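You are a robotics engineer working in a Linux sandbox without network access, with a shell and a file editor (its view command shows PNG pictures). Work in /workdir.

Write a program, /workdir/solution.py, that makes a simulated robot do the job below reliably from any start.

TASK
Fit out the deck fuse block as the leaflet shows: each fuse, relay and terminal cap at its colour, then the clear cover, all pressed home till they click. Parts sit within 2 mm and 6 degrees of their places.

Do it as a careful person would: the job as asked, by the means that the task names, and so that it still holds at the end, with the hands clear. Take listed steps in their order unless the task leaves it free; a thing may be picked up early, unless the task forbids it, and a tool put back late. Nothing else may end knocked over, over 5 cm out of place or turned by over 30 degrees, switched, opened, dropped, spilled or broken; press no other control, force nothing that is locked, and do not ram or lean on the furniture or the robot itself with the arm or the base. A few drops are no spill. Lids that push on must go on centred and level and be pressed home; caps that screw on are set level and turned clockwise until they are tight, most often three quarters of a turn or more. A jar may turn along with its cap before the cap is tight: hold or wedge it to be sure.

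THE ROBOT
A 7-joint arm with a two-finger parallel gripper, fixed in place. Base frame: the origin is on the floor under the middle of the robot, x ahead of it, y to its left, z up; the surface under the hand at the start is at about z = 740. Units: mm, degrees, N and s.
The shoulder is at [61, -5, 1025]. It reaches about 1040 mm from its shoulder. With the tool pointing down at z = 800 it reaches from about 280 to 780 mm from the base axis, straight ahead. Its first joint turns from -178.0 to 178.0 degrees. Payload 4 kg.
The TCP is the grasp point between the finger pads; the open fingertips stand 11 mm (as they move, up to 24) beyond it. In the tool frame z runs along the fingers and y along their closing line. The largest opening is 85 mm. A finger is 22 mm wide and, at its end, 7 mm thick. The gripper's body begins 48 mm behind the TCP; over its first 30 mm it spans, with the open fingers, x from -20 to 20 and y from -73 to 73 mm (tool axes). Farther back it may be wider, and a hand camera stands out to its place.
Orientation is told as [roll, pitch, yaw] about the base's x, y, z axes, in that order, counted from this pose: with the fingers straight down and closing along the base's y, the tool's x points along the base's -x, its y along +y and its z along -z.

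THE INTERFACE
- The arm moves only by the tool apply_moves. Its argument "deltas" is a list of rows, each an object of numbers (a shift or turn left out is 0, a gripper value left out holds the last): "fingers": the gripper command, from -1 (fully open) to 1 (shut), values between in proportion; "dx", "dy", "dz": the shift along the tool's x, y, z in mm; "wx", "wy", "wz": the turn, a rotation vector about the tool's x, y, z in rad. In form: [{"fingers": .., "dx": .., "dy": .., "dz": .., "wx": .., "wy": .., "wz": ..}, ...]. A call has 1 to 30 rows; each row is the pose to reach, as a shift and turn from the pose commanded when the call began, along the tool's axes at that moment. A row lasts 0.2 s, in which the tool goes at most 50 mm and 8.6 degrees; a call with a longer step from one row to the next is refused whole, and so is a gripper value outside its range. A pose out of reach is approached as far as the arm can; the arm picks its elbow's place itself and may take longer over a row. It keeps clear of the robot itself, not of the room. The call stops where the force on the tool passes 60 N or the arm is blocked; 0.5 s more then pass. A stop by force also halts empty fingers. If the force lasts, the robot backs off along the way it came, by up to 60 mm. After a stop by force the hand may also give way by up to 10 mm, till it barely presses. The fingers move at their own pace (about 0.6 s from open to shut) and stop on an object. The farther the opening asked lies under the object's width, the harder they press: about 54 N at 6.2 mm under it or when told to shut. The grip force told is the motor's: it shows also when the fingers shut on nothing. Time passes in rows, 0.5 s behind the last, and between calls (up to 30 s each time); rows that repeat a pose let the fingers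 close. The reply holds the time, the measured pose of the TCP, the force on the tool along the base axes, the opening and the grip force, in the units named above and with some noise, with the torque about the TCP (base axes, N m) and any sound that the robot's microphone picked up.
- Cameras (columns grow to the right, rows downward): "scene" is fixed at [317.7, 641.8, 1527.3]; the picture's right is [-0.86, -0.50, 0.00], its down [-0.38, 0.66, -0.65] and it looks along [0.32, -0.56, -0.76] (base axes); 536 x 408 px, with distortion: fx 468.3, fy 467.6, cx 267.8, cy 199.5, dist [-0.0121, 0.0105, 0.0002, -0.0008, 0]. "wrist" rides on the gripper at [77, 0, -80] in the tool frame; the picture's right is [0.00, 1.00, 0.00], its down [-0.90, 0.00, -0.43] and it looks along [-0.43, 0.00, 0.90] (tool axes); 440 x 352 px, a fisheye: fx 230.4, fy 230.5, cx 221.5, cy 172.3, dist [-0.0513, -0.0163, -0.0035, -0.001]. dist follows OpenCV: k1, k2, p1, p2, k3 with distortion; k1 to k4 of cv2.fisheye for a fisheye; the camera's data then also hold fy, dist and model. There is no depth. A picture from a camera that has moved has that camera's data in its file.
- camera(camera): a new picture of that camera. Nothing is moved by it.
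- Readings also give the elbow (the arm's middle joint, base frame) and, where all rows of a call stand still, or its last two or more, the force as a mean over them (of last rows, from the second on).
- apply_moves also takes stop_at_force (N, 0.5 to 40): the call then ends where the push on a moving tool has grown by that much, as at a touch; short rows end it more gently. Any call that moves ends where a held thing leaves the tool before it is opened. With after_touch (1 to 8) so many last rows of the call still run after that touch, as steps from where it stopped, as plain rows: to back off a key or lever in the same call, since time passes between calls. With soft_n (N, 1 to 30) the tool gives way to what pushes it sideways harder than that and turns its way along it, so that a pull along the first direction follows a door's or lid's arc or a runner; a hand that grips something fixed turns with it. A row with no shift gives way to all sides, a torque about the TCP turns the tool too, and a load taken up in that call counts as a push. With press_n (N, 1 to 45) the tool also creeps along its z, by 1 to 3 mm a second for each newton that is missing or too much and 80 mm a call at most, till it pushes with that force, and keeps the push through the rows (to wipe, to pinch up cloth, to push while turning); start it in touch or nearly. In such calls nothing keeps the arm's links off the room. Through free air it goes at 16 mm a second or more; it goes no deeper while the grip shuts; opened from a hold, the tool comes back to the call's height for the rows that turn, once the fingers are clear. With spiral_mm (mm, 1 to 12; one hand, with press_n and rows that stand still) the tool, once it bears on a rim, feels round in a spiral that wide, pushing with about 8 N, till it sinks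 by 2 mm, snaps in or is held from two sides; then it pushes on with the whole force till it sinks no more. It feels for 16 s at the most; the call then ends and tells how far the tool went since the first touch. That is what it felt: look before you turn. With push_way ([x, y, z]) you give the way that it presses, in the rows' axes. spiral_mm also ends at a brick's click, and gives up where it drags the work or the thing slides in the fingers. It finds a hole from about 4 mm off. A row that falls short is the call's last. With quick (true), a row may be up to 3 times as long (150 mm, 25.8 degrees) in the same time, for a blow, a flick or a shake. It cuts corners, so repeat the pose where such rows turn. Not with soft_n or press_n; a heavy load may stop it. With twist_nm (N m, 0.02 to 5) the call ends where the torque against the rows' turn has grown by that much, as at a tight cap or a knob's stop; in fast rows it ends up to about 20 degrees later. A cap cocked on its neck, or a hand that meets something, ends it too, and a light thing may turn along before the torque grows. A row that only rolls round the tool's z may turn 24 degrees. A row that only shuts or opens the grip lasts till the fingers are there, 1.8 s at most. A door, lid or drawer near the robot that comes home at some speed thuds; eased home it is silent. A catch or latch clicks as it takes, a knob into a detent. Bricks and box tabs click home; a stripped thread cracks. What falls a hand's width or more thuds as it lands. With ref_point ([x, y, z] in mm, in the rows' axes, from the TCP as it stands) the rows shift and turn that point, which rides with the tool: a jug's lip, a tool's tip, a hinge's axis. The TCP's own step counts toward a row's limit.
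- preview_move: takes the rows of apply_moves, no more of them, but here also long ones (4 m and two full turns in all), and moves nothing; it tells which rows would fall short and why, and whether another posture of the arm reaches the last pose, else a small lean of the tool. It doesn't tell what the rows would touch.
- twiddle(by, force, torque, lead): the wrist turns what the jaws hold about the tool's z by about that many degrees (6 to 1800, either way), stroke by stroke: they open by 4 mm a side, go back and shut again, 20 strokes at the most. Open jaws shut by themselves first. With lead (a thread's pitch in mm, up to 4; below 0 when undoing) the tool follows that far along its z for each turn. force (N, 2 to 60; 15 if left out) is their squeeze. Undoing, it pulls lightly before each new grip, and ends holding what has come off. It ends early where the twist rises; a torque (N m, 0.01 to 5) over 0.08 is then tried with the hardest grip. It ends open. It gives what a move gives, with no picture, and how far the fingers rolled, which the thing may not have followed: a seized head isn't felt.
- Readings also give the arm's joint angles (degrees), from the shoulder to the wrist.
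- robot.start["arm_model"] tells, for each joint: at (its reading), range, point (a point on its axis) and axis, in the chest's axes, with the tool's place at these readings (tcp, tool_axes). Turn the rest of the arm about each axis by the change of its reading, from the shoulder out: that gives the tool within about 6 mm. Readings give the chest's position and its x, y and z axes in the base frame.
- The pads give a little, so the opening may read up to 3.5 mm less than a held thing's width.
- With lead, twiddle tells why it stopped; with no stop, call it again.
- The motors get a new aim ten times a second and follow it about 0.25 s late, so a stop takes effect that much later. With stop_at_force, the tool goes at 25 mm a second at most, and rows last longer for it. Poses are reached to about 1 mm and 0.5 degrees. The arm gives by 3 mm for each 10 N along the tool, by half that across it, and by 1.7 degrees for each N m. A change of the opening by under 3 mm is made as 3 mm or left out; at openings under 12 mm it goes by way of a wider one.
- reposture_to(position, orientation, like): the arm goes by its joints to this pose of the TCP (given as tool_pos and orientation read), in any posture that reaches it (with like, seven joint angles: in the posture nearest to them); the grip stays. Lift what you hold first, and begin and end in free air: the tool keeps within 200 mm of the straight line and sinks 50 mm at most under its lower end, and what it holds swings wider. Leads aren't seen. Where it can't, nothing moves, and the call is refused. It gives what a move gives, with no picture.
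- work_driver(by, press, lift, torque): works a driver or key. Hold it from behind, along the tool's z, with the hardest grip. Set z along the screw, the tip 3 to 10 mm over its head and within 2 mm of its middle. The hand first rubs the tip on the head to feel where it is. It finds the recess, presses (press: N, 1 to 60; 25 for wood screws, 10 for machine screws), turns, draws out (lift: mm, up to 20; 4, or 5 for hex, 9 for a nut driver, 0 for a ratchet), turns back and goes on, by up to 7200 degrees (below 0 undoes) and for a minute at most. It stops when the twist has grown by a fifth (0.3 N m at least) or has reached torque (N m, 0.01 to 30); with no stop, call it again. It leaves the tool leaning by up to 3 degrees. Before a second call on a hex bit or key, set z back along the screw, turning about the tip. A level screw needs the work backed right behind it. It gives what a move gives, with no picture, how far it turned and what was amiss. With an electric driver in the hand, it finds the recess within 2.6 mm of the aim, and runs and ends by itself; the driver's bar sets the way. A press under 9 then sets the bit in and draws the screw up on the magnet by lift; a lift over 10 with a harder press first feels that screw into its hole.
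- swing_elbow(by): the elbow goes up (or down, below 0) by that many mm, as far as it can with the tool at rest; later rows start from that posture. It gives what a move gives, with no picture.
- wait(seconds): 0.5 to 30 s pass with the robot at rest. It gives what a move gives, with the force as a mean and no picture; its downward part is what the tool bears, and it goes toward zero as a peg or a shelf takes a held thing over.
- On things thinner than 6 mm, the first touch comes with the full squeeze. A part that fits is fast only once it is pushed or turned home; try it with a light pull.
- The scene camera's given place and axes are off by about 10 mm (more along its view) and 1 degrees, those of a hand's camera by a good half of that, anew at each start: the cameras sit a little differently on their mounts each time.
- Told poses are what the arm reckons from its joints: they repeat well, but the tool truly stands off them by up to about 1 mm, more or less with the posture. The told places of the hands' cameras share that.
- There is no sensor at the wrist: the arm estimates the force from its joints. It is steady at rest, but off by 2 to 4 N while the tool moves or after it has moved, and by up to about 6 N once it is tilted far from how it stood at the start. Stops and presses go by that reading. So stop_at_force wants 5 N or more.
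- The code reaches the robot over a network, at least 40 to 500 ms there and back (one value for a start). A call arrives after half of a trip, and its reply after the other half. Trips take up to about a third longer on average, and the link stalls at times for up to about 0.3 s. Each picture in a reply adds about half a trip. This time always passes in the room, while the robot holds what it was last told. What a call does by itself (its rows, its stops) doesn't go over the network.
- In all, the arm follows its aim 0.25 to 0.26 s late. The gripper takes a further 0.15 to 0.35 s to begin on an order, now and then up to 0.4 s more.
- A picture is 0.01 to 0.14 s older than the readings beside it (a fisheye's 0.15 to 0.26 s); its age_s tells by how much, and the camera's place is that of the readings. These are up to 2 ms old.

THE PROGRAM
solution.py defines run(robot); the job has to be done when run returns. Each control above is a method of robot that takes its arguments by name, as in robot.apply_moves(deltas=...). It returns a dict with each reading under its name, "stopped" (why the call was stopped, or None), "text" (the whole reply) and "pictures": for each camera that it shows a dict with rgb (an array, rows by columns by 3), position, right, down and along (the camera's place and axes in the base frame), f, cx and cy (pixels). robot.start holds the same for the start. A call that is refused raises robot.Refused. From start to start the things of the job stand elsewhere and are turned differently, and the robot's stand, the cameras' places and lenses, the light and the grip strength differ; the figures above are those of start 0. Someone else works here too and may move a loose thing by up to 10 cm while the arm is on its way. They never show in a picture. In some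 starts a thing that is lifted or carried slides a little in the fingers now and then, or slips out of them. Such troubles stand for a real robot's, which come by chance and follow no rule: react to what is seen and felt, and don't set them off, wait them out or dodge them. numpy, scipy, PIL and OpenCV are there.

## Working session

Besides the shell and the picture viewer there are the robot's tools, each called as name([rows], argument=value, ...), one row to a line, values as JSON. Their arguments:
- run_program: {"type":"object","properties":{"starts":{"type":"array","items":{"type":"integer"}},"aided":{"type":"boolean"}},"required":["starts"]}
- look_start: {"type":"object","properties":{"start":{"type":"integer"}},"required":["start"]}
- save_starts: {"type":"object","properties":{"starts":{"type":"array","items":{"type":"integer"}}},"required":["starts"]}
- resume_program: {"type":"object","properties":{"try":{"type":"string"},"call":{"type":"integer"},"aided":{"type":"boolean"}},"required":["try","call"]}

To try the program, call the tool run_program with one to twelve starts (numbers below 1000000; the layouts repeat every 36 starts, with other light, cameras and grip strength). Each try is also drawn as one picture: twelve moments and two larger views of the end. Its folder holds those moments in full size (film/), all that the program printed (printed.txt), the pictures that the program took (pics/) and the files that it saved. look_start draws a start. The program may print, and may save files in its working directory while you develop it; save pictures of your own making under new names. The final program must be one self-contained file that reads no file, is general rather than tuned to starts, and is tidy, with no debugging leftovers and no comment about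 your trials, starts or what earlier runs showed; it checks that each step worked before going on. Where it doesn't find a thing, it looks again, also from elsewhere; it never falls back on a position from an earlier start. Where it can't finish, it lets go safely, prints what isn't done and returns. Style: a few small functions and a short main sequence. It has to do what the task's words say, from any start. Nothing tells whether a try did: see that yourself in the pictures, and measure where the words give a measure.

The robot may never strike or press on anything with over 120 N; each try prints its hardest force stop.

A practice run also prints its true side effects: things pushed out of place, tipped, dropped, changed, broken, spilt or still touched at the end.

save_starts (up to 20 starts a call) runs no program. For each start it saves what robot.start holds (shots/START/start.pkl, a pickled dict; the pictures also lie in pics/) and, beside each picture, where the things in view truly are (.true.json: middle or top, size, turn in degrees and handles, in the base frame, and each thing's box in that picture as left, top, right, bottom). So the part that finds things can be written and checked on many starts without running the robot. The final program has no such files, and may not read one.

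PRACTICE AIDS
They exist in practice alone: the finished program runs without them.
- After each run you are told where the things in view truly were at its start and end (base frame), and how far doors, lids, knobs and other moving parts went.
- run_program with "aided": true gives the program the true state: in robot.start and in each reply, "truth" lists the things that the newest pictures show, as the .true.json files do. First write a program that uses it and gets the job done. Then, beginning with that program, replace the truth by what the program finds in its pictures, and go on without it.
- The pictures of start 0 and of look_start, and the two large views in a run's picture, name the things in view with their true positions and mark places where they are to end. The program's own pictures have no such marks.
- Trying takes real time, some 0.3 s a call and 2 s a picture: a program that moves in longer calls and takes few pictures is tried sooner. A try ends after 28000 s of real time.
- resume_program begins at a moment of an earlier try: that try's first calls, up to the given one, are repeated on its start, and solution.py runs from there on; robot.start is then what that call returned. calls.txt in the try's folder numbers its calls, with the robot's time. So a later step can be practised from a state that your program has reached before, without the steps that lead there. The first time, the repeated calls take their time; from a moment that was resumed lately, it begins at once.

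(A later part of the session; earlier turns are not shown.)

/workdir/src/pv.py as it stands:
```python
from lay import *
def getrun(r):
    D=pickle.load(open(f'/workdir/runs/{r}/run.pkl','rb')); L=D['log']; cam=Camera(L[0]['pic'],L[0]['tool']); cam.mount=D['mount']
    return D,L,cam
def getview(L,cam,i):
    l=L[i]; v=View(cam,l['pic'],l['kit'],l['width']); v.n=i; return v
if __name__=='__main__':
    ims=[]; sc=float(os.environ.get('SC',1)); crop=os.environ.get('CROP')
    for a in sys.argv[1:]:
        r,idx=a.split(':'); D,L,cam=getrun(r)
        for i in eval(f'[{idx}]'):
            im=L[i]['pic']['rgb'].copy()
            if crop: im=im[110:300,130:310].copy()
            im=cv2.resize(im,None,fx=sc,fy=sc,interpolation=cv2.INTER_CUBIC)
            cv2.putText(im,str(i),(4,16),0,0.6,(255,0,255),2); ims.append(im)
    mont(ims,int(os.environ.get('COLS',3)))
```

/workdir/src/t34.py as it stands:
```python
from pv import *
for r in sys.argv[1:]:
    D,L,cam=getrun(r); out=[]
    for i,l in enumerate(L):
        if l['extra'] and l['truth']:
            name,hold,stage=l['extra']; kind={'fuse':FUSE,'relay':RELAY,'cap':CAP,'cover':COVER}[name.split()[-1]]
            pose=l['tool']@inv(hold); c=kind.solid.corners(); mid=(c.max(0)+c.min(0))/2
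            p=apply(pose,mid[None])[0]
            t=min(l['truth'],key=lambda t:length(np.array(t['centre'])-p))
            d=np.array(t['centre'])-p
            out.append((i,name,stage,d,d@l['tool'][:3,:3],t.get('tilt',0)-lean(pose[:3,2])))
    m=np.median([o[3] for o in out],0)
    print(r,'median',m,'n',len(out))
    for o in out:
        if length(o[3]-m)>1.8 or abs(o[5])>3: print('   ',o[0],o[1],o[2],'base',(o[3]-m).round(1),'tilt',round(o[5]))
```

View /workdir/v/a.png

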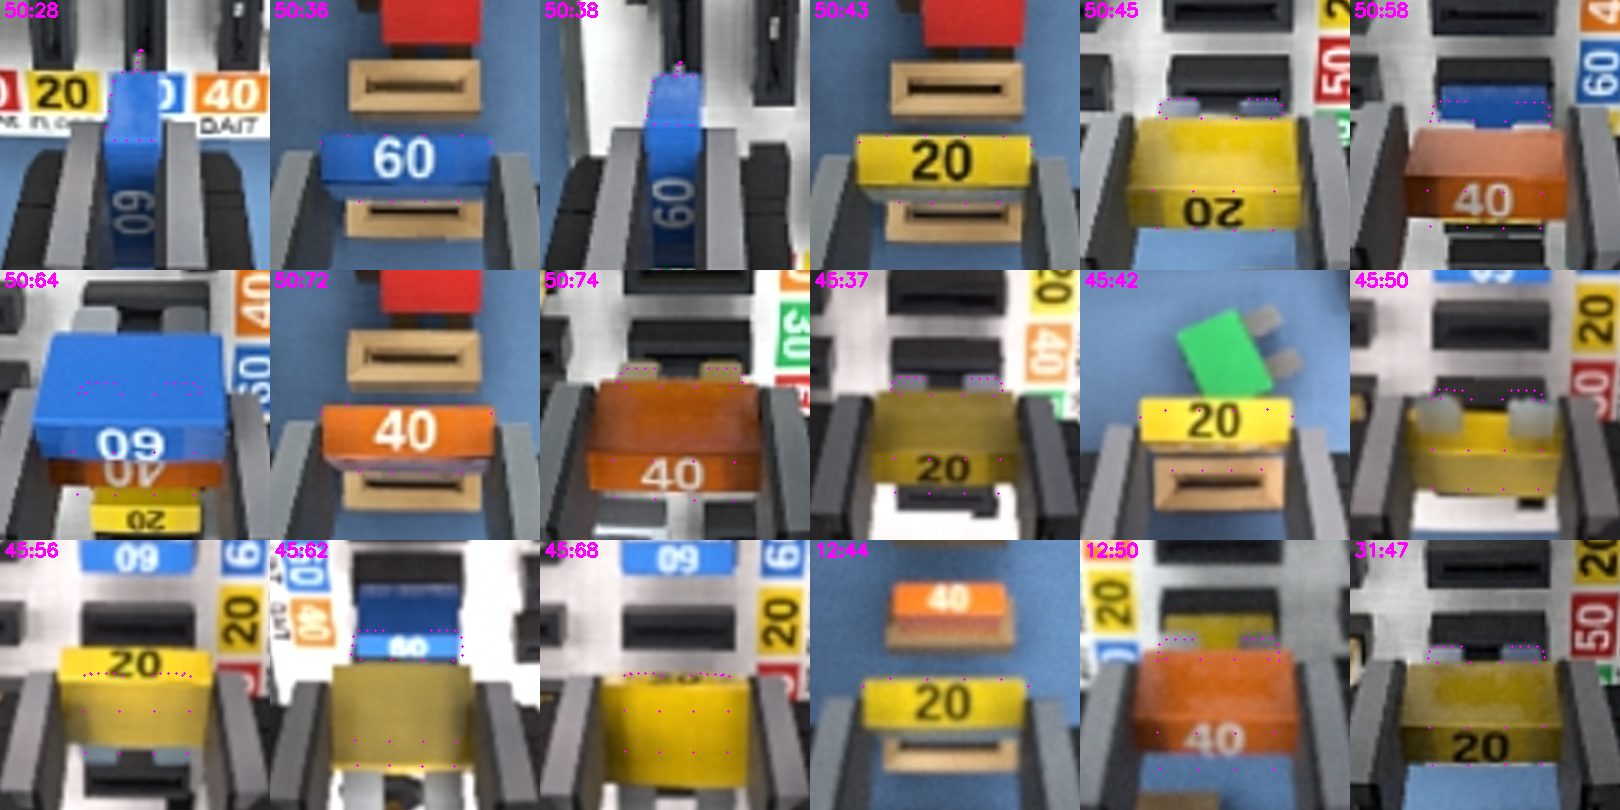

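```bash
cd /workdir/src; OMP_NUM_THREADS=1 python t34.py 023_start{71,41,55,57,50} | head -40; sed -n 62,135p ../runs/023_start71/dev.txt | cut -c1-130 | grep -v -E '^  (shut|lifted|above)'
```

```text
023_start71 median [ 0.07  0.29 -0.17] n 28
    55 orange fuse 0 base [-0.3 -3.  -0.2] tilt 8
    56 orange fuse 1 base [0.9 0.4 0.7] tilt 17
    67 orange fuse 0 base [ 0.2  0.1 -7.1] tilt 0
    77 green fuse 0 base [-0.4  1.3 -3.5] tilt 4
023_start41 median [ 0.45 -0.62 -0.45] n 25
    35 blue fuse 0 base [-1.6  0.8  1. ] tilt 0
    45 yellow fuse 3 base [-0.8  0.2  0. ] tilt -4
    72 red fuse 1 base [ 0.4  2.5 -3.1] tilt 1
    87 black cap 0 base [-0.5  1.8 -0. ] tilt 0
023_start55 median [-0.7  -0.17 -0.68] n 22
    39 yellow fuse 0 base [-1.3 -1.5 -1.9] tilt 2
    82 clear cover 0 base [ 0.5 -0.3 -5.1] tilt 0
023_start57 median [0.27 0.06 0.19] n 30
    31 blue fuse 1 base [-0.5  1.1 -3.4] tilt 1
    87 red fuse 0 base [ 0.3 -0.9 -4. ] tilt 0
023_start50 median [0.13 0.55 0.01] n 41
    58 orange fuse 0 base [0.4 2.  0.2] tilt 12
    64 orange fuse 0 base [-0.1 -2.2 -0.1] tilt 1
    83 green fuse 0 base [ 0.4 -1.9 -2. ] tilt 0
    88 red fuse 0 base [ 0.2  0.3 -2.2] tilt 5
    96 black relay 2 base [ 1.1 -0.9 -1.2] tilt -2
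    123 clear cover 0 base [ 1.4 -0.4  1. ] tilt 0
    153 clear cover 0 base [ 0.9 -0.4 -2.6] tilt 0
TROUBLE stopped in row 20: the held thing left the tool; the commanded pose is now the measured one
missing [] 326

== orange fuse [-39.  69.  26.] st 0 cost 4 w 29.2 4.5 sl 29 8 [-26.   0.  24.] t 326 pic 48
confirm [  0.89   0.77 -10.1 ] 0.02

== orange fuse [-38.  70.  26.] st 0 cost 5 w 29.2 4.5 sl 29 8 [-26.   0.  24.] t 332 pic 49
confirm [0. 0. 0.] 0.04
  at       [-0.4 -0.3 -0.4] [ 0.3 -0.   0. ] lag [-0.4 -0.4 -0.6] F [ 0. -0.  1.] w 38.5 None
TROUBLE the orange fuse isn't between the fingers
missing [] 360

== orange fuse [-35.  66.  22.] st 0 cost 6 w 29.2 4.5 sl 18 8 [-26.   0.  24.] t 360 pic 54
confirm [0. 0. 0.] 0.06
  at       [0.3 0.1 0.3] [-0.3 -0.  -0. ] lag [0.1 0.1 0.3] F [-1. -0.  1.] w 38.9 None
  down     [ 0.3 -0.3 13.5] [-0.1  0.4  0.1] lag [ 0.4 -0.9 11.4] F [-4.  1. 18.] w 30.3 4
  press    [ 0.1 -0.2 13.5] [-0.3  0.2  0.1] lag [ 1.5 -1.1 15.5] F [-3. -0. 24.] w 30.3 4
  down     [-0.   0.1 12.7] [ 0.5 -0.3  0.2] lag [-0.   0.2 10.4] F [-4.  2. 17.] w 30.0 4
  press    [-0.   0.1 12.6] [ 0.4 -0.4  0.1] lag [ 1.5 -0.1 15.1] F [-6.  1. 25.] w 30.0 4
  down     [ 0.1 -0.  13.6] [-0.1 -0.  -0.2] lag [ 0.1 -0.9 12.2] F [-7.  0. 22.] w 30.0 4
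  press    [ 0.  -0.  13.6] [-0.1 -0.2 -0.2] lag [ 0.9 -1.1 15. ] F [-6.  0. 25.] w 30.0 4
  down     [ 0.2 -0.  13.3] [0.  0.1 0.4] lag [ 0.  -0.5 11. ] F [-5.  1. 19.] w 30.0 4
  press    [ 0.2 -0.  13.3] [-0.1 -0.   0.3] lag [ 1.4 -0.8 15.3] F [-6.  1. 25.] w 30.0 4
  down     [ 0.6 -0.4 13.4] [-0.4  0.3 -0.2] lag [ 0.  -0.8 11.1] F [-5.  1. 19.] w 30.0 4
  press    [ 0.6 -0.4 13.4] [-0.5  0.2 -0.2] lag [ 1.4 -1.1 15.4] F [-5.  1. 25.] w 30.0 4
  down     [ 0.2 -0.2 13. ] [ 0.1 -0.1 -0.2] lag [-0.3 -0.1 11.2] F [-4.  1. 19.] w 30.3 4
  press    [ 0.5 -0.2 13. ] [ 0.   0.1 -0.2] lag [ 1.3 -0.3 15. ] F [-4.  1. 25.] w 30.3 4
  down     [ 1.1  0.4 11.7] [-0.1 -0.2  0.4] lag [1.1 0.3 9.4] F [-4.  1. 16.] w 30.0 4
  press    [ 1.2 -3.6  9.9] [-0.5 -0.9  0.2] lag [ 3.1 -4.1 13.7] F [-2. -4. 21.] w 30.0 4
TROUBLE the orange fuse doesn't go in
way out 1 6.72
  down     [ 0.8  0.6 11. ] [-0.3 -0.2 -0.1] lag [0.3 0.9 8.3] F [-5. -1. 18.] w 30.0 4
  press    [ 0.6  1.7 10.2] [-0.1 -0.5  0.2] lag [ 1.6  2.3 12.1] F [-4.  1. 23.] w 30.0 4
  press    [0.3 3.  9.6] [-0.1 -0.7  0.1] lag [ 1.9  3.7 13.3] F [-6.  2. 27.] w 30.0 4
  down     [ 0.   0.9 11.3] [-0.2 -0.5  0.5] lag [0.9 0.7 8.8] F [-4. -2. 18.] w 30.0 4
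  press    [-1.2  5.6  8.8] [ 0.3 -0.8  0.8] lag [ 0.9  5.7 10.1] F [-4.  5. 19.] w 30.0 4
missing [] 496

== orange fuse [  2. 309. -19.] st 2 cost 23 w 29.2 4.5 sl 7 8 [-145.   40.  -19.] t 496 pic 61
confirm [0. 0. 0.] 0.01
  at       [-0.5  0.3  0.3] [-0.3  0.1 -0.1] lag [ 0.4 -0.1 -0.6] F [-0. -0.  0.] w 38.1 None
  down     [0.2 0.2 0.1] [ 0.1 -0.1  0.3] lag [ 0.3 -0.1  0.7] F [ 0. -1.  2.] w 29.2 None
confirm [0. 0. 0.] 0.02

== orange fuse [-145.   40.  -19.] st 1 cost 15 w 29.2 4.5 sl 38 52 [-45. 299.   0.] t 525 pic 64
confirm [0. 0. 0.] 0.04
  at       [-0.3 -0.4 -0.3] [0.1 0.1 0.3] lag [-0.3 -0.4 -0.4] F [-0. -2.  2.] w 38.1 None
  down     [-0.4  0.2  2.3] [-0.1 -0.1 -0.1] lag [ 0.2 -0.2 -0.4] F [ 0.  0. -2.] w 29.2 4

== orange fuse [-45. 299.   0.] st 0 cost 2 w 29.2 4.5 sl 0 0 [-26.   0.  24.] t 556 pic 66
confirm [-0.24 -0.04  0.87] 0.0
  at       [-0.  -0.2 -0.5] [0.2 0.  0.1] lag [ 0.4 -0.6 -0.9] F [-0. -1. -0.] w 38.1 None
  down     [-0.1  0.1 12. ] [-0.4  0.2  0. ] lag [-0.1 -0.4  9.4] F [-5.  0. 17.] w 29.2 4
  press    [-0.5 -0.1 11. ] [-0.4 -0.1  0. ] lag [ 1.2 -0.9 13.5] F [-5.  0. 23.] w 29.2 4
```

```bash
cd /workdir; wc -l p/*.py src/dev.py
```

```text
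  171 p/a_geo.py
  107 p/b_model.py
  132 p/c_arm.py
  223 p/d_view.py
  204 p/e_find.py
  122 p/f_bench.py
  176 p/g_plan.py
  223 p/h_work.py
   14 p/z_main.py
   18 src/dev.py
 1390 total
```

```bash
cd /workdir; cat p/a_geo.py p/b_model.py p/c_arm.py
```

```text
import contextlib
import itertools
from dataclasses import dataclass

import cv2
import numpy as np
from scipy import ndimage
from scipy.optimize import linear_sum_assignment
from scipy.spatial.distance import cdist
from scipy.spatial.transform import Rotation

# ---------------------------------------------------------------- poses and boxes

X, Y, Z = np.eye(3)
SIGNS = np.array(list(itertools.product((-1, 1), repeat=3)), float)
inv = np.linalg.inv


def length(v):
    return np.sqrt(dot(v, v))


def unit(v):
    return v / (length(v)[..., None] + 1e-12)


def dot(a, b):
    return np.einsum('...i,...i', a, b)


def frame(axes, origin):
    pose = np.zeros(np.broadcast_shapes(np.shape(axes)[:-2], np.shape(origin)[:-1]) + (4, 4))
    pose[..., :3, :3], pose[..., :3, 3], pose[..., 3, 3] = axes, origin, 1
    return pose


def shift(*xyz):
    return frame(np.eye(3), xyz if len(xyz) == 3 else xyz[0])


def turn(axis, degrees):
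    return frame(Rotation.from_rotvec(np.radians(degrees)[..., None] * axis).as_matrix(), np.zeros(3))


def origin(pose):
    return pose[..., :3, 3]


def apply(pose, points):
    return points @ np.swapaxes(pose[..., :3, :3], -1, -2) + pose[..., None, :3, 3]


def nudged(pose, step):
    """The pose shifted by step[:3] and turned about its own origin by the rotation vector step[3:]."""
    return frame(Rotation.from_rotvec(step[..., 3:]).as_matrix() @ pose[..., :3, :3], origin(pose) + step[..., :3])


def step_between(a, b):
    """The step that nudges pose a to pose b."""
    spin = Rotation.from_matrix(b[..., :3, :3] @ np.swapaxes(a[..., :3, :3], -1, -2)).as_rotvec()
    return np.concatenate([origin(b) - origin(a), spin], -1)


def apart(a, b):
    """Distance (mm) and angle (degrees) between poses."""
    step = step_between(a, b)
    return length(step[..., :3]), np.degrees(length(step[..., 3:]))


def lean(direction):
    """Degrees from straight up."""
    return np.degrees(np.arccos(np.clip(direction[..., 2], -1, 1)))


def bearing(direction):
    return np.degrees(np.arctan2(direction[..., 1], direction[..., 0]))


class Solid:
    """A union of boxes, each with a pose and half sizes."""

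    def __init__(self, poses=(), halves=()):
        self.poses, self.halves = np.reshape(poses, (-1, 4, 4)), np.reshape(halves, (-1, 3))

    def __add__(self, other):
        return Solid(np.concatenate([self.poses, other.poses]), np.concatenate([self.halves, other.halves]))

    def __getitem__(self, which):
        return Solid(self.poses[which], self.halves[which])

    def at(self, pose):
        return Solid(pose @ self.poses, self.halves)

    def grown(self, by):
        return Solid(self.poses, np.maximum(self.halves + by, 0))

    def corners(self):
        return apply(self.poses, SIGNS * self.halves[:, None]).reshape(-1, 3)

    def distances(self, points):
        """From each box (rows) to each point (columns)."""
        return length(np.maximum(np.abs(apply(inv(self.poses), points)) - self.halves[:, None], 0))

    def near(self, point, radius):
        return self[self.distances(point[None])[:, 0] < radius]

    def hides(self, eye, points):
        """Which of the points lie in or behind a box, seen from the eye."""
        back = inv(self.poses)
        start = apply(back, eye[None])
        way = apply(back, points.reshape(-1, 3)) - start + 1e-9
        a, b = (-self.halves[:, None] - start) / way, (self.halves[:, None] - start) / way
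        enter, leave = np.minimum(a, b).max(2), np.maximum(a, b).min(2)
        return ((enter < leave) & (enter < 1) & (leave > 0)).any(0).reshape(points.shape[:-1])

    def gaps(self, poses, other, most=15.0):
        """The room between each of these boxes and the other solid, for each pose; below 0 where they overlap."""
        mine = (np.reshape(poses, (-1, 1, 4, 4)) @ self.poses).reshape(-1, 4, 4)
        halves = np.tile(self.halves, (len(mine) // len(self.halves), 1))
        j, i = np.nonzero(cdist(origin(other.poses), origin(mine)) < length(other.halves)[:, None] + length(halves) + most)
        relative = inv(other.poses)[j] @ mine[i]
        own = np.swapaxes(relative[:, :3, :3], 1, 2)
        beside = np.abs(dot(own, origin(relative)[:, None])) - halves[i] - dot(np.abs(own), other.halves[j, None])
        close = beside.max(1) < most
        i, j, relative, own = i[close], j[close], relative[close], own[close]
        crossed = np.cross(own[:, :, None], np.eye(3)).reshape(-1, 9, 3)
        axes = unit(np.concatenate([own, np.broadcast_to(np.eye(3), own.shape), crossed], 1))
        spans = dot(np.abs(axes @ relative[:, :3, :3]), halves[i, None]) + dot(np.abs(axes), other.halves[j, None])
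        room = np.where(length(axes) > 0.5, np.abs(dot(axes, origin(relative)[:, None])) - spans, -np.inf)
        gaps = np.full(len(mine), float(most))
        np.minimum.at(gaps, i, room.max(1))
        return gaps.reshape(-1, len(self.halves))


def box(x, y, z):
    """A box from its ranges; a single number is a size about 0."""
    ranges = np.array([(-v / 2, v / 2) if np.isscalar(v) else sorted(v) for v in (x, y, z)])
    return Solid(shift(ranges.mean(1)), np.diff(ranges).T / 2)


def union(solids):
    return sum(solids, Solid())


def copies(solid, places):
    return union(solid.at(shift(x, y, 0)) for x, y in places)


def box_edges(solid, count):
    """Points along the boxes' edges; each with the edge's direction and the normals of its two faces."""
    rows = []
    for pose, half in zip(solid.poses, solid.halves):
        axes = pose[:3, :3].T
        for k, a, b in itertools.product(range(3), (-1, 1), (-1, 1)):
            i, j = (k + 1) % 3, (k + 2) % 3
            for t in (np.arange(count) + 0.5) / count * 1.8 - 0.9:
                point = origin(pose) + t * half[k] * axes[k] + a * half[i] * axes[i] + b * half[j] * axes[j]
                rows.append([point, axes[k], a * axes[i], b * axes[j]])
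    return np.array(rows)


def ring_edges(x, y, z, radius, face, count=24):
    rays = turn(Z, np.arange(count) * 360 / count)[:, :3, 0]
    return np.array([[np.array([x, y, z]) + radius * ray, np.cross(Z, ray), ray, face * Z] for ray in rays])


def moved(edges, pose):
    """Edges or face points (n, k, 3: a point, then directions) at one pose or at many."""
    out = (edges.reshape(-1, 3) @ np.swapaxes(pose[..., :3, :3], -1, -2)).reshape(pose.shape[:-2] + edges.shape)
    out[..., 0, :] += pose[..., None, :3, 3]
    return out
# ---------------------------------------------------------------- the hand and the kit

DOWN = turn(Y, 180)
OPEN = 85.0


def tip(opening):
    """How far the fingertips stand beyond the TCP."""
    return np.sqrt(57.5 ** 2 - (opening / 2 - 5.7) ** 2) - 33


def fingers(opening):
    """The pads, their backings, the links that carry them and the palm."""
    half, end = opening / 2, tip(opening)
    return union(box(wide, (side * half, side * (half + thick)), (end - top, end - bottom))
                 for wide, thick, top, bottom in ((22, 7.5, 37.5, 0), (16, 13.5, 40, 6), (28, 27, 58, 36))
                 for side in (-1, 1)) + box(40, 150, (-90, end - 58))


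def pad_edges(opening):
    """The lines on the two pads that the hand's camera sees best."""
    half, end, rows = opening / 2, tip(opening), []
    for y in (-Y, Y):
        for first, last in (((11, 1.55, -35), (11, 1.55, -8)), ((11, 6.8, -35), (11, 6.8, -18)),
                            ((-11, 0.15, -35), (-11, 0.15, -8)), ((-6, 0.7, 0.9), (6, 0.7, 0.9)),
                            ((11, 3, -37.8), (11, 6, -37.8))):
            points = (np.linspace(first, last, 6) + (0, half, end)) * (X + y + Z)
            rows += [[point, unit(points[-1] - points[0]), X, unit(X - y - Z)] for point in points]
    return np.array(rows)


def hand(opening):
    camera = box(28, 44, 28).at(shift(84, 0, -106) @ turn(Y, -25)) + box((0, 84), 92, (-178, -141))
    return (fingers(opening) + camera + box(78, 88, (-150, -75)) + box((-58, 75), 36, (-125, -86))
            + box(96, 96, (-360, -150)))


# The kit's frame lies in the middle of the block's white face, with y from the studs to the fuses.
BLOCK_HEIGHT, MAT = 773.0, -24.0
FUSE_SOCKETS = [(x, y) for x in (26, -26) for y in (100, 75, 50, 25, 0)]
RELAY_SOCKETS = [(46, -55), (0, -55), (-46, -55)]
STUDS = [(32, -106), (-32, -106)]
FUSE_HOLDERS = [(x, 191 + 36 * i) for x in (-115, -45) for i in range(5)]
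RELAY_HOLDERS = [(45, 196 + 62 * i) for i in range(3)]
PLATE = box(149.2, 259.5, (-18, 0))
SOCKETS = copies(box(33.8, 11.1, (0, 13.5)), FUSE_SOCKETS) + copies(box(33.9, 29.4, (0, 13.3)), RELAY_SOCKETS)
HOLDERS = (copies(box(37.6, 15.1, (MAT, -10.3)), FUSE_HOLDERS) + copies(box(34.3, 30, (MAT, -10.3)), RELAY_HOLDERS))
KIT = (box((-195, 135), 840, (MAT - 9, MAT)) + box(168, 280, (MAT, -18)) + PLATE + SOCKETS + HOLDERS
       + copies(box(6, 6, (0, 24)), STUDS) + copies(box(9.5, 5.7, (0, 6)), itertools.product((-40.5, 40.5), (-13, 113))))
TABLE = box(1400, 2000, (MAT - 60, MAT - 9))
LEAFLET = box((0, 200), 660, (0, 300)).at(shift(158, 0, MAT - 9) @ turn(Y, 15))
BASKET = box((-192, 102), (444, 680), (MAT - 9, MAT + 52))
LABELS = box_edges(copies(box(14, 21.8, (-0.01, 0)), [(x / 26 * 58, y) for x, y in FUSE_SOCKETS]), 3)
RIM = box_edges(KIT[0].grown(-0.4), 40)
KIT_EDGES = np.vstack([box_edges(PLATE, 24), box_edges(SOCKETS + HOLDERS, 4), LABELS[LABELS[:, 2:, 2].sum(1) > 0.5],
                       RIM[RIM[:, 2:, 2].sum(1) > 0.5] + [0.4 * Z, 0 * Z, 0 * Z, 0 * Z]]
                      + [ring_edges(x, y, 0, 17, 1) for x, y in STUDS])


MAT_BLUE, DARK, LIGHT, WOOD, BLUE, GREEN, YELLOW, ORANGE, RED = 2 ** np.arange(9)
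METAL, ANY = DARK | LIGHT, 511
COLOURS = {BLUE: 'blue', YELLOW: 'yellow', ORANGE: 'orange', GREEN: 'green', RED: 'red', LIGHT: 'grey', DARK: 'black'}
SCENERY = ([(box((-260, 160), 900, (MAT - 10, MAT - 9)), WOOD), (KIT[0], MAT_BLUE), (KIT[1], METAL | MAT_BLUE),
            (PLATE, METAL), (KIT[-4:], METAL), (copies(box(16, (-12, 112), 0.1), [(-58, 0), (58, 0)]), ANY),
            (copies(box(34, 34, (0, 4.5)) + box(8, 8, (0, 25)), STUDS), ANY), (BASKET, ANY),
            (box((160, 500), 900, (MAT - 10, MAT - 9)), WOOD | LIGHT), (box((-175, 90), (443, 444), (MAT, MAT + 50)), LIGHT),
            (copies(box(44, (180, 346), (MAT, MAT + 0.1)), [(-115, 0), (-45, 0)]), MAT_BLUE | DARK)]
           + [(SOCKETS[i], METAL) for i in range(13)] + [(HOLDERS[i], WOOD) for i in range(13)])


class Kind:
    """A sort of part. Its frame lies in the middle of the body, with z up when it is seated."""

    def __init__(self, name, body, edges, twins, rests, holders=(), pins=Solid(), lettering=Solid(), shell=Solid()):
        self.name, self.body, self.edges, self.twins = name, body, edges, np.array(twins)
        self.pins, self.lettering, self.solid = pins, lettering, body.grown(0.3) + pins + shell
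        self.rests = np.array([shift(0, 0, MAT - self.solid.at(rest).corners()[:, 2].min()) @ rest for rest in rests])
        self.holders = shift(np.reshape([(x, y, body.halves[0, 2] - 10.3) for x, y in holders], (-1, 3)))


def prism_edges(radius, bottom, top, count=24):
    sides = [[radius * turned[:3, 0] + z * Z, Z, *(turned @ turn(Z, np.array([-180, 180]) / count))[:, :3, 0]]
             for turned in turn(Z, np.arange(count) * 360 / count) for z in np.linspace(bottom, top, 5)[1:-1]]
    return np.vstack([sides, ring_edges(0, 0, bottom, radius, -1, 12), ring_edges(0, 0, top, radius, 1, 12)])


def cylinder(radius, bottom, top):
    return union(box(1.96 * radius, 0.8 * radius, (bottom, top)).at(turn(Z, angle)) for angle in (0, 45, 90, 135))


FACES_DOWN = np.vstack([turn(X, [0, 180, 90, -90]), turn(Y, [90, -90])])
FUSE = Kind('fuse', box(28.7, 8.5, 21.2), box_edges(box(28.7, 8.5, 21.2), 4), FACES_DOWN[:2], FACES_DOWN[2:4],
            FUSE_HOLDERS, copies(box(8, 0.8, (-23.3, -10.6)), [(-8.15, 0), (8.15, 0)]), box(16, 8, (10.6, 10.7)))
RELAY = Kind('relay', box(27.3, 27.3, 24.3), box_edges(box(27.3, 27.3, 24.3), 4),
             np.vstack([FACES_DOWN, FACES_DOWN @ turn(Z, 90)]), FACES_DOWN[1:], RELAY_HOLDERS,
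             copies(box(6.3, 0.8, (-23.9, -12.2)), 7.4 * SIGNS[:4, 1:]), box(21, 21, (12.2, 12.3)))
CAP = Kind('cap', cylinder(10.7, -12.2, 9.3) + cylinder(8.7, 9.3, 11.7), prism_edges(10.8, -12.3, 10), FACES_DOWN,
           FACES_DOWN[:3])
COVER = Kind('cover', box(10.8, 47.5, 19), box_edges(box(10.8, 47.5, 19), 5), FACES_DOWN[:2], FACES_DOWN[:1],
             shell=box(98, 139, (-52.3, -11)))

# For each kind, in the leaflet's order: its colours, its seats, and the spots where the block shows their colours.
STEPS = [(FUSE, np.repeat([BLUE, YELLOW, ORANGE, GREEN, RED], 2), [(x, y, 24.1) for x, y in FUSE_SOCKETS],
          [(x / 26 * 58, y, 0.5) for x, y in FUSE_SOCKETS]),
         (RELAY, [LIGHT, DARK, DARK], [(x, y, 25.8) for x, y in RELAY_SOCKETS], [(x, y, 14) for x, y in RELAY_SOCKETS]),
         (CAP, [DARK, RED], [(x, y, 18.5) for x, y in STUDS], [(x * 1.45, y, 0.5) for x, y in STUDS]),
         (COVER, [DARK], [(0, 50, 52.3)], [(0, 50, 0.5)])]
# ---------------------------------------------------------------- the arm

UPPER_ARM, FOREARM, WRIST = 420.8, 314.4, 309.5
# The arm gives by at least so many mm for each newton of an upward load, and by this share of that toward its base.
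GIVE, SPREAD = 0.6, 0.33


class Trouble(Exception):
    """A step didn't work."""


def check(stop):
    if stop:
        raise Trouble(stop)


class Arm:
    """Moves the tool to poses in the kit's frame and keeps the newest readings."""

    def __init__(self, robot):
        self.robot, self.opening, self.kit, self.clicks = robot, OPEN, np.eye(4), 0
        self.read(robot.start)
        self.command = self.reading
        points = np.array(robot.start['arm_model']['point'])
        self.shoulder = np.r_[points[0, :2], points[1, 2]] + robot.start['chest position']

    def read(self, reply):
        axes = Rotation.from_euler('xyz', reply['orientation'], degrees=True).as_matrix()
        self.reading = frame(axes, reply['tool_pos']) @ DOWN
        self.force, self.width = reply['ft_force'] @ self.kit[:3, :3], reply['grip_width']
        self.reply = reply
        self.clicks += 'snap' in str(reply.get('heard'))

    @property
    def pose(self):
        return inv(self.kit) @ self.reading

    @property
    def aim(self):
        return inv(self.kit) @ self.command

    def above(self, pose):
        return self.pose[2, 3] - pose[2, 3]

    def outward(self, point):
        return unit((point - apply(inv(self.kit), self.shoulder[None])[0]) * (1, 1, 0))

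    def joints(self, poses):
        """Joint angles (degrees; without the third, which stays 0) with the elbow up."""
        poses = self.kit @ poses
        wrist = origin(poses) - WRIST * poses[..., :3, 2] - self.shoulder
        far = length(wrist)
        swing = np.arctan2(wrist[..., 1], wrist[..., 0])
        elbow = np.arccos(np.clip((far ** 2 - UPPER_ARM ** 2 - FOREARM ** 2) / (2 * UPPER_ARM * FOREARM), -1, 1))
        lift = np.arccos(wrist[..., 2] / far) - np.arctan2(FOREARM * np.sin(elbow), UPPER_ARM + FOREARM * np.cos(elbow))
        rest = turn(Y, -np.degrees(lift + elbow)) @ turn(Z, -np.degrees(swing)) @ poses
        return np.degrees(np.stack([swing, lift, elbow, np.arctan2(rest[..., 1, 2], rest[..., 0, 2]),
                                    np.arccos(rest[..., 2, 2]), np.arctan2(-rest[..., 2, 1], rest[..., 2, 0])], -1))

    def poses(self, joints):
        swing, lift, elbow, roll, bend, spin = joints.T
        upper = inv(self.kit) @ shift(self.shoulder) @ turn(Z, swing) @ turn(Y, lift) @ shift(0, 0, UPPER_ARM)
        return (upper @ turn(Y, elbow) @ shift(0, 0, FOREARM) @ turn(Z, roll) @ turn(Y, bend) @ turn(Z, spin + 180)
                @ shift(0, 0, WRIST))

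    def strain(self, poses):
        """0 for an easy posture, growing toward the joints' limits, endless beyond them."""
        _, _, elbow, roll, bend, spin = np.moveaxis(self.joints(poses), -1, 0)
        shares = np.stack([(45 - elbow) / 30, (elbow - 120) / 20, (35 - bend) / 22, (bend - 97) / 15,
                           (np.abs(spin) - 125) / 38, (np.abs(roll) - 90) / 40])
        return np.where(shares.max(0) > 1, np.inf, (np.maximum(shares, 0) ** 2).sum(0))

    def call(self, control, goal, **arguments):
        """Returns why the call was refused or cut short, or None."""
        try:
            self.read(control(**arguments))
        except self.robot.Refused as refusal:
            return str(refusal)
        stop = self.reply['stopped'] or ('out of reach' if 'out of reach' in self.reply['text'] else None)
        self.command = self.reading if stop else goal
        return stop

    def send(self, poses, **options):
        """One row for each pose."""
        for first in range(0, len(poses), 30):
            chunk = self.kit @ np.array(poses[first:first + 30])
            rows = [dict(zip(('dx', 'dy', 'dz', 'wx', 'wy', 'wz'), step.tolist()), fingers=1 - 2 * self.opening / OPEN)
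                    for step in step_between(np.eye(4), inv(self.command) @ chunk)]
            stop = self.call(self.robot.apply_moves, chunk[-1], deltas=rows, **options)
            if stop:
                return stop

    def follow(self, path, pace=45.0, **options):
        """Along a dense path from the present aim, by at most pace mm a row, ending at rest."""
        path = np.concatenate([self.aim[None], path])
        distances, angles = apart(path[:-1], path[1:])
        rows = np.r_[0, np.cumsum(np.maximum(distances / pace, angles / 8) + 1e-9)]
        marks = np.interp(np.linspace(0, rows[-1], int(rows[-1]) + 2)[1:-1], rows, np.arange(len(path)))
        between = [nudged(path[int(m)], m % 1 * step_between(path[int(m)], path[int(m) + 1])) for m in marks]
        return self.send(between + [path[-1]] * 3, **options)

    def line(self, goal, pace=45.0, **options):
        return self.follow(goal[None], pace, **options)

    def reach(self, goal, pace=45.0, **options):
        """Moves by as much as the measured pose is off the goal."""
        return self.line(nudged(self.aim, step_between(self.pose, goal)), pace, **options)

    def settle(self, goal):
        for _ in range(2):
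            distance, angle = apart(self.pose, goal)
            if distance > 0.6 or angle > 0.6:
                check(self.reach(goal))

    def grip(self, opening):
        self.opening = float(opening)
        return self.send([self.aim] * 2)

    def swing(self, start, goal):
        """A dense path on which the joints turn evenly and the tool doesn't sag."""
        share = np.linspace(0, 1, 25)
        path = self.poses(self.joints(start) * (1 - share[:, None]) + self.joints(goal) * share[:, None])
        path[:, 2, 3] = np.maximum(path[:, 2, 3], start[2, 3] * (1 - share) + goal[2, 3] * share)
        path[0], path[-1] = start, goal
        return path

    def reposture(self, goal):
        swing, lift, elbow, roll, bend, spin = self.joints(goal).tolist()
        goal = self.kit @ goal
        angles = Rotation.from_matrix((goal @ DOWN)[:3, :3]).as_euler('xyz', degrees=True)
        return self.call(self.robot.reposture_to, goal, position=origin(goal).tolist(), orientation=angles.tolist(),
                         like=[swing, lift, 0, elbow, -roll, bend, -spin])
```

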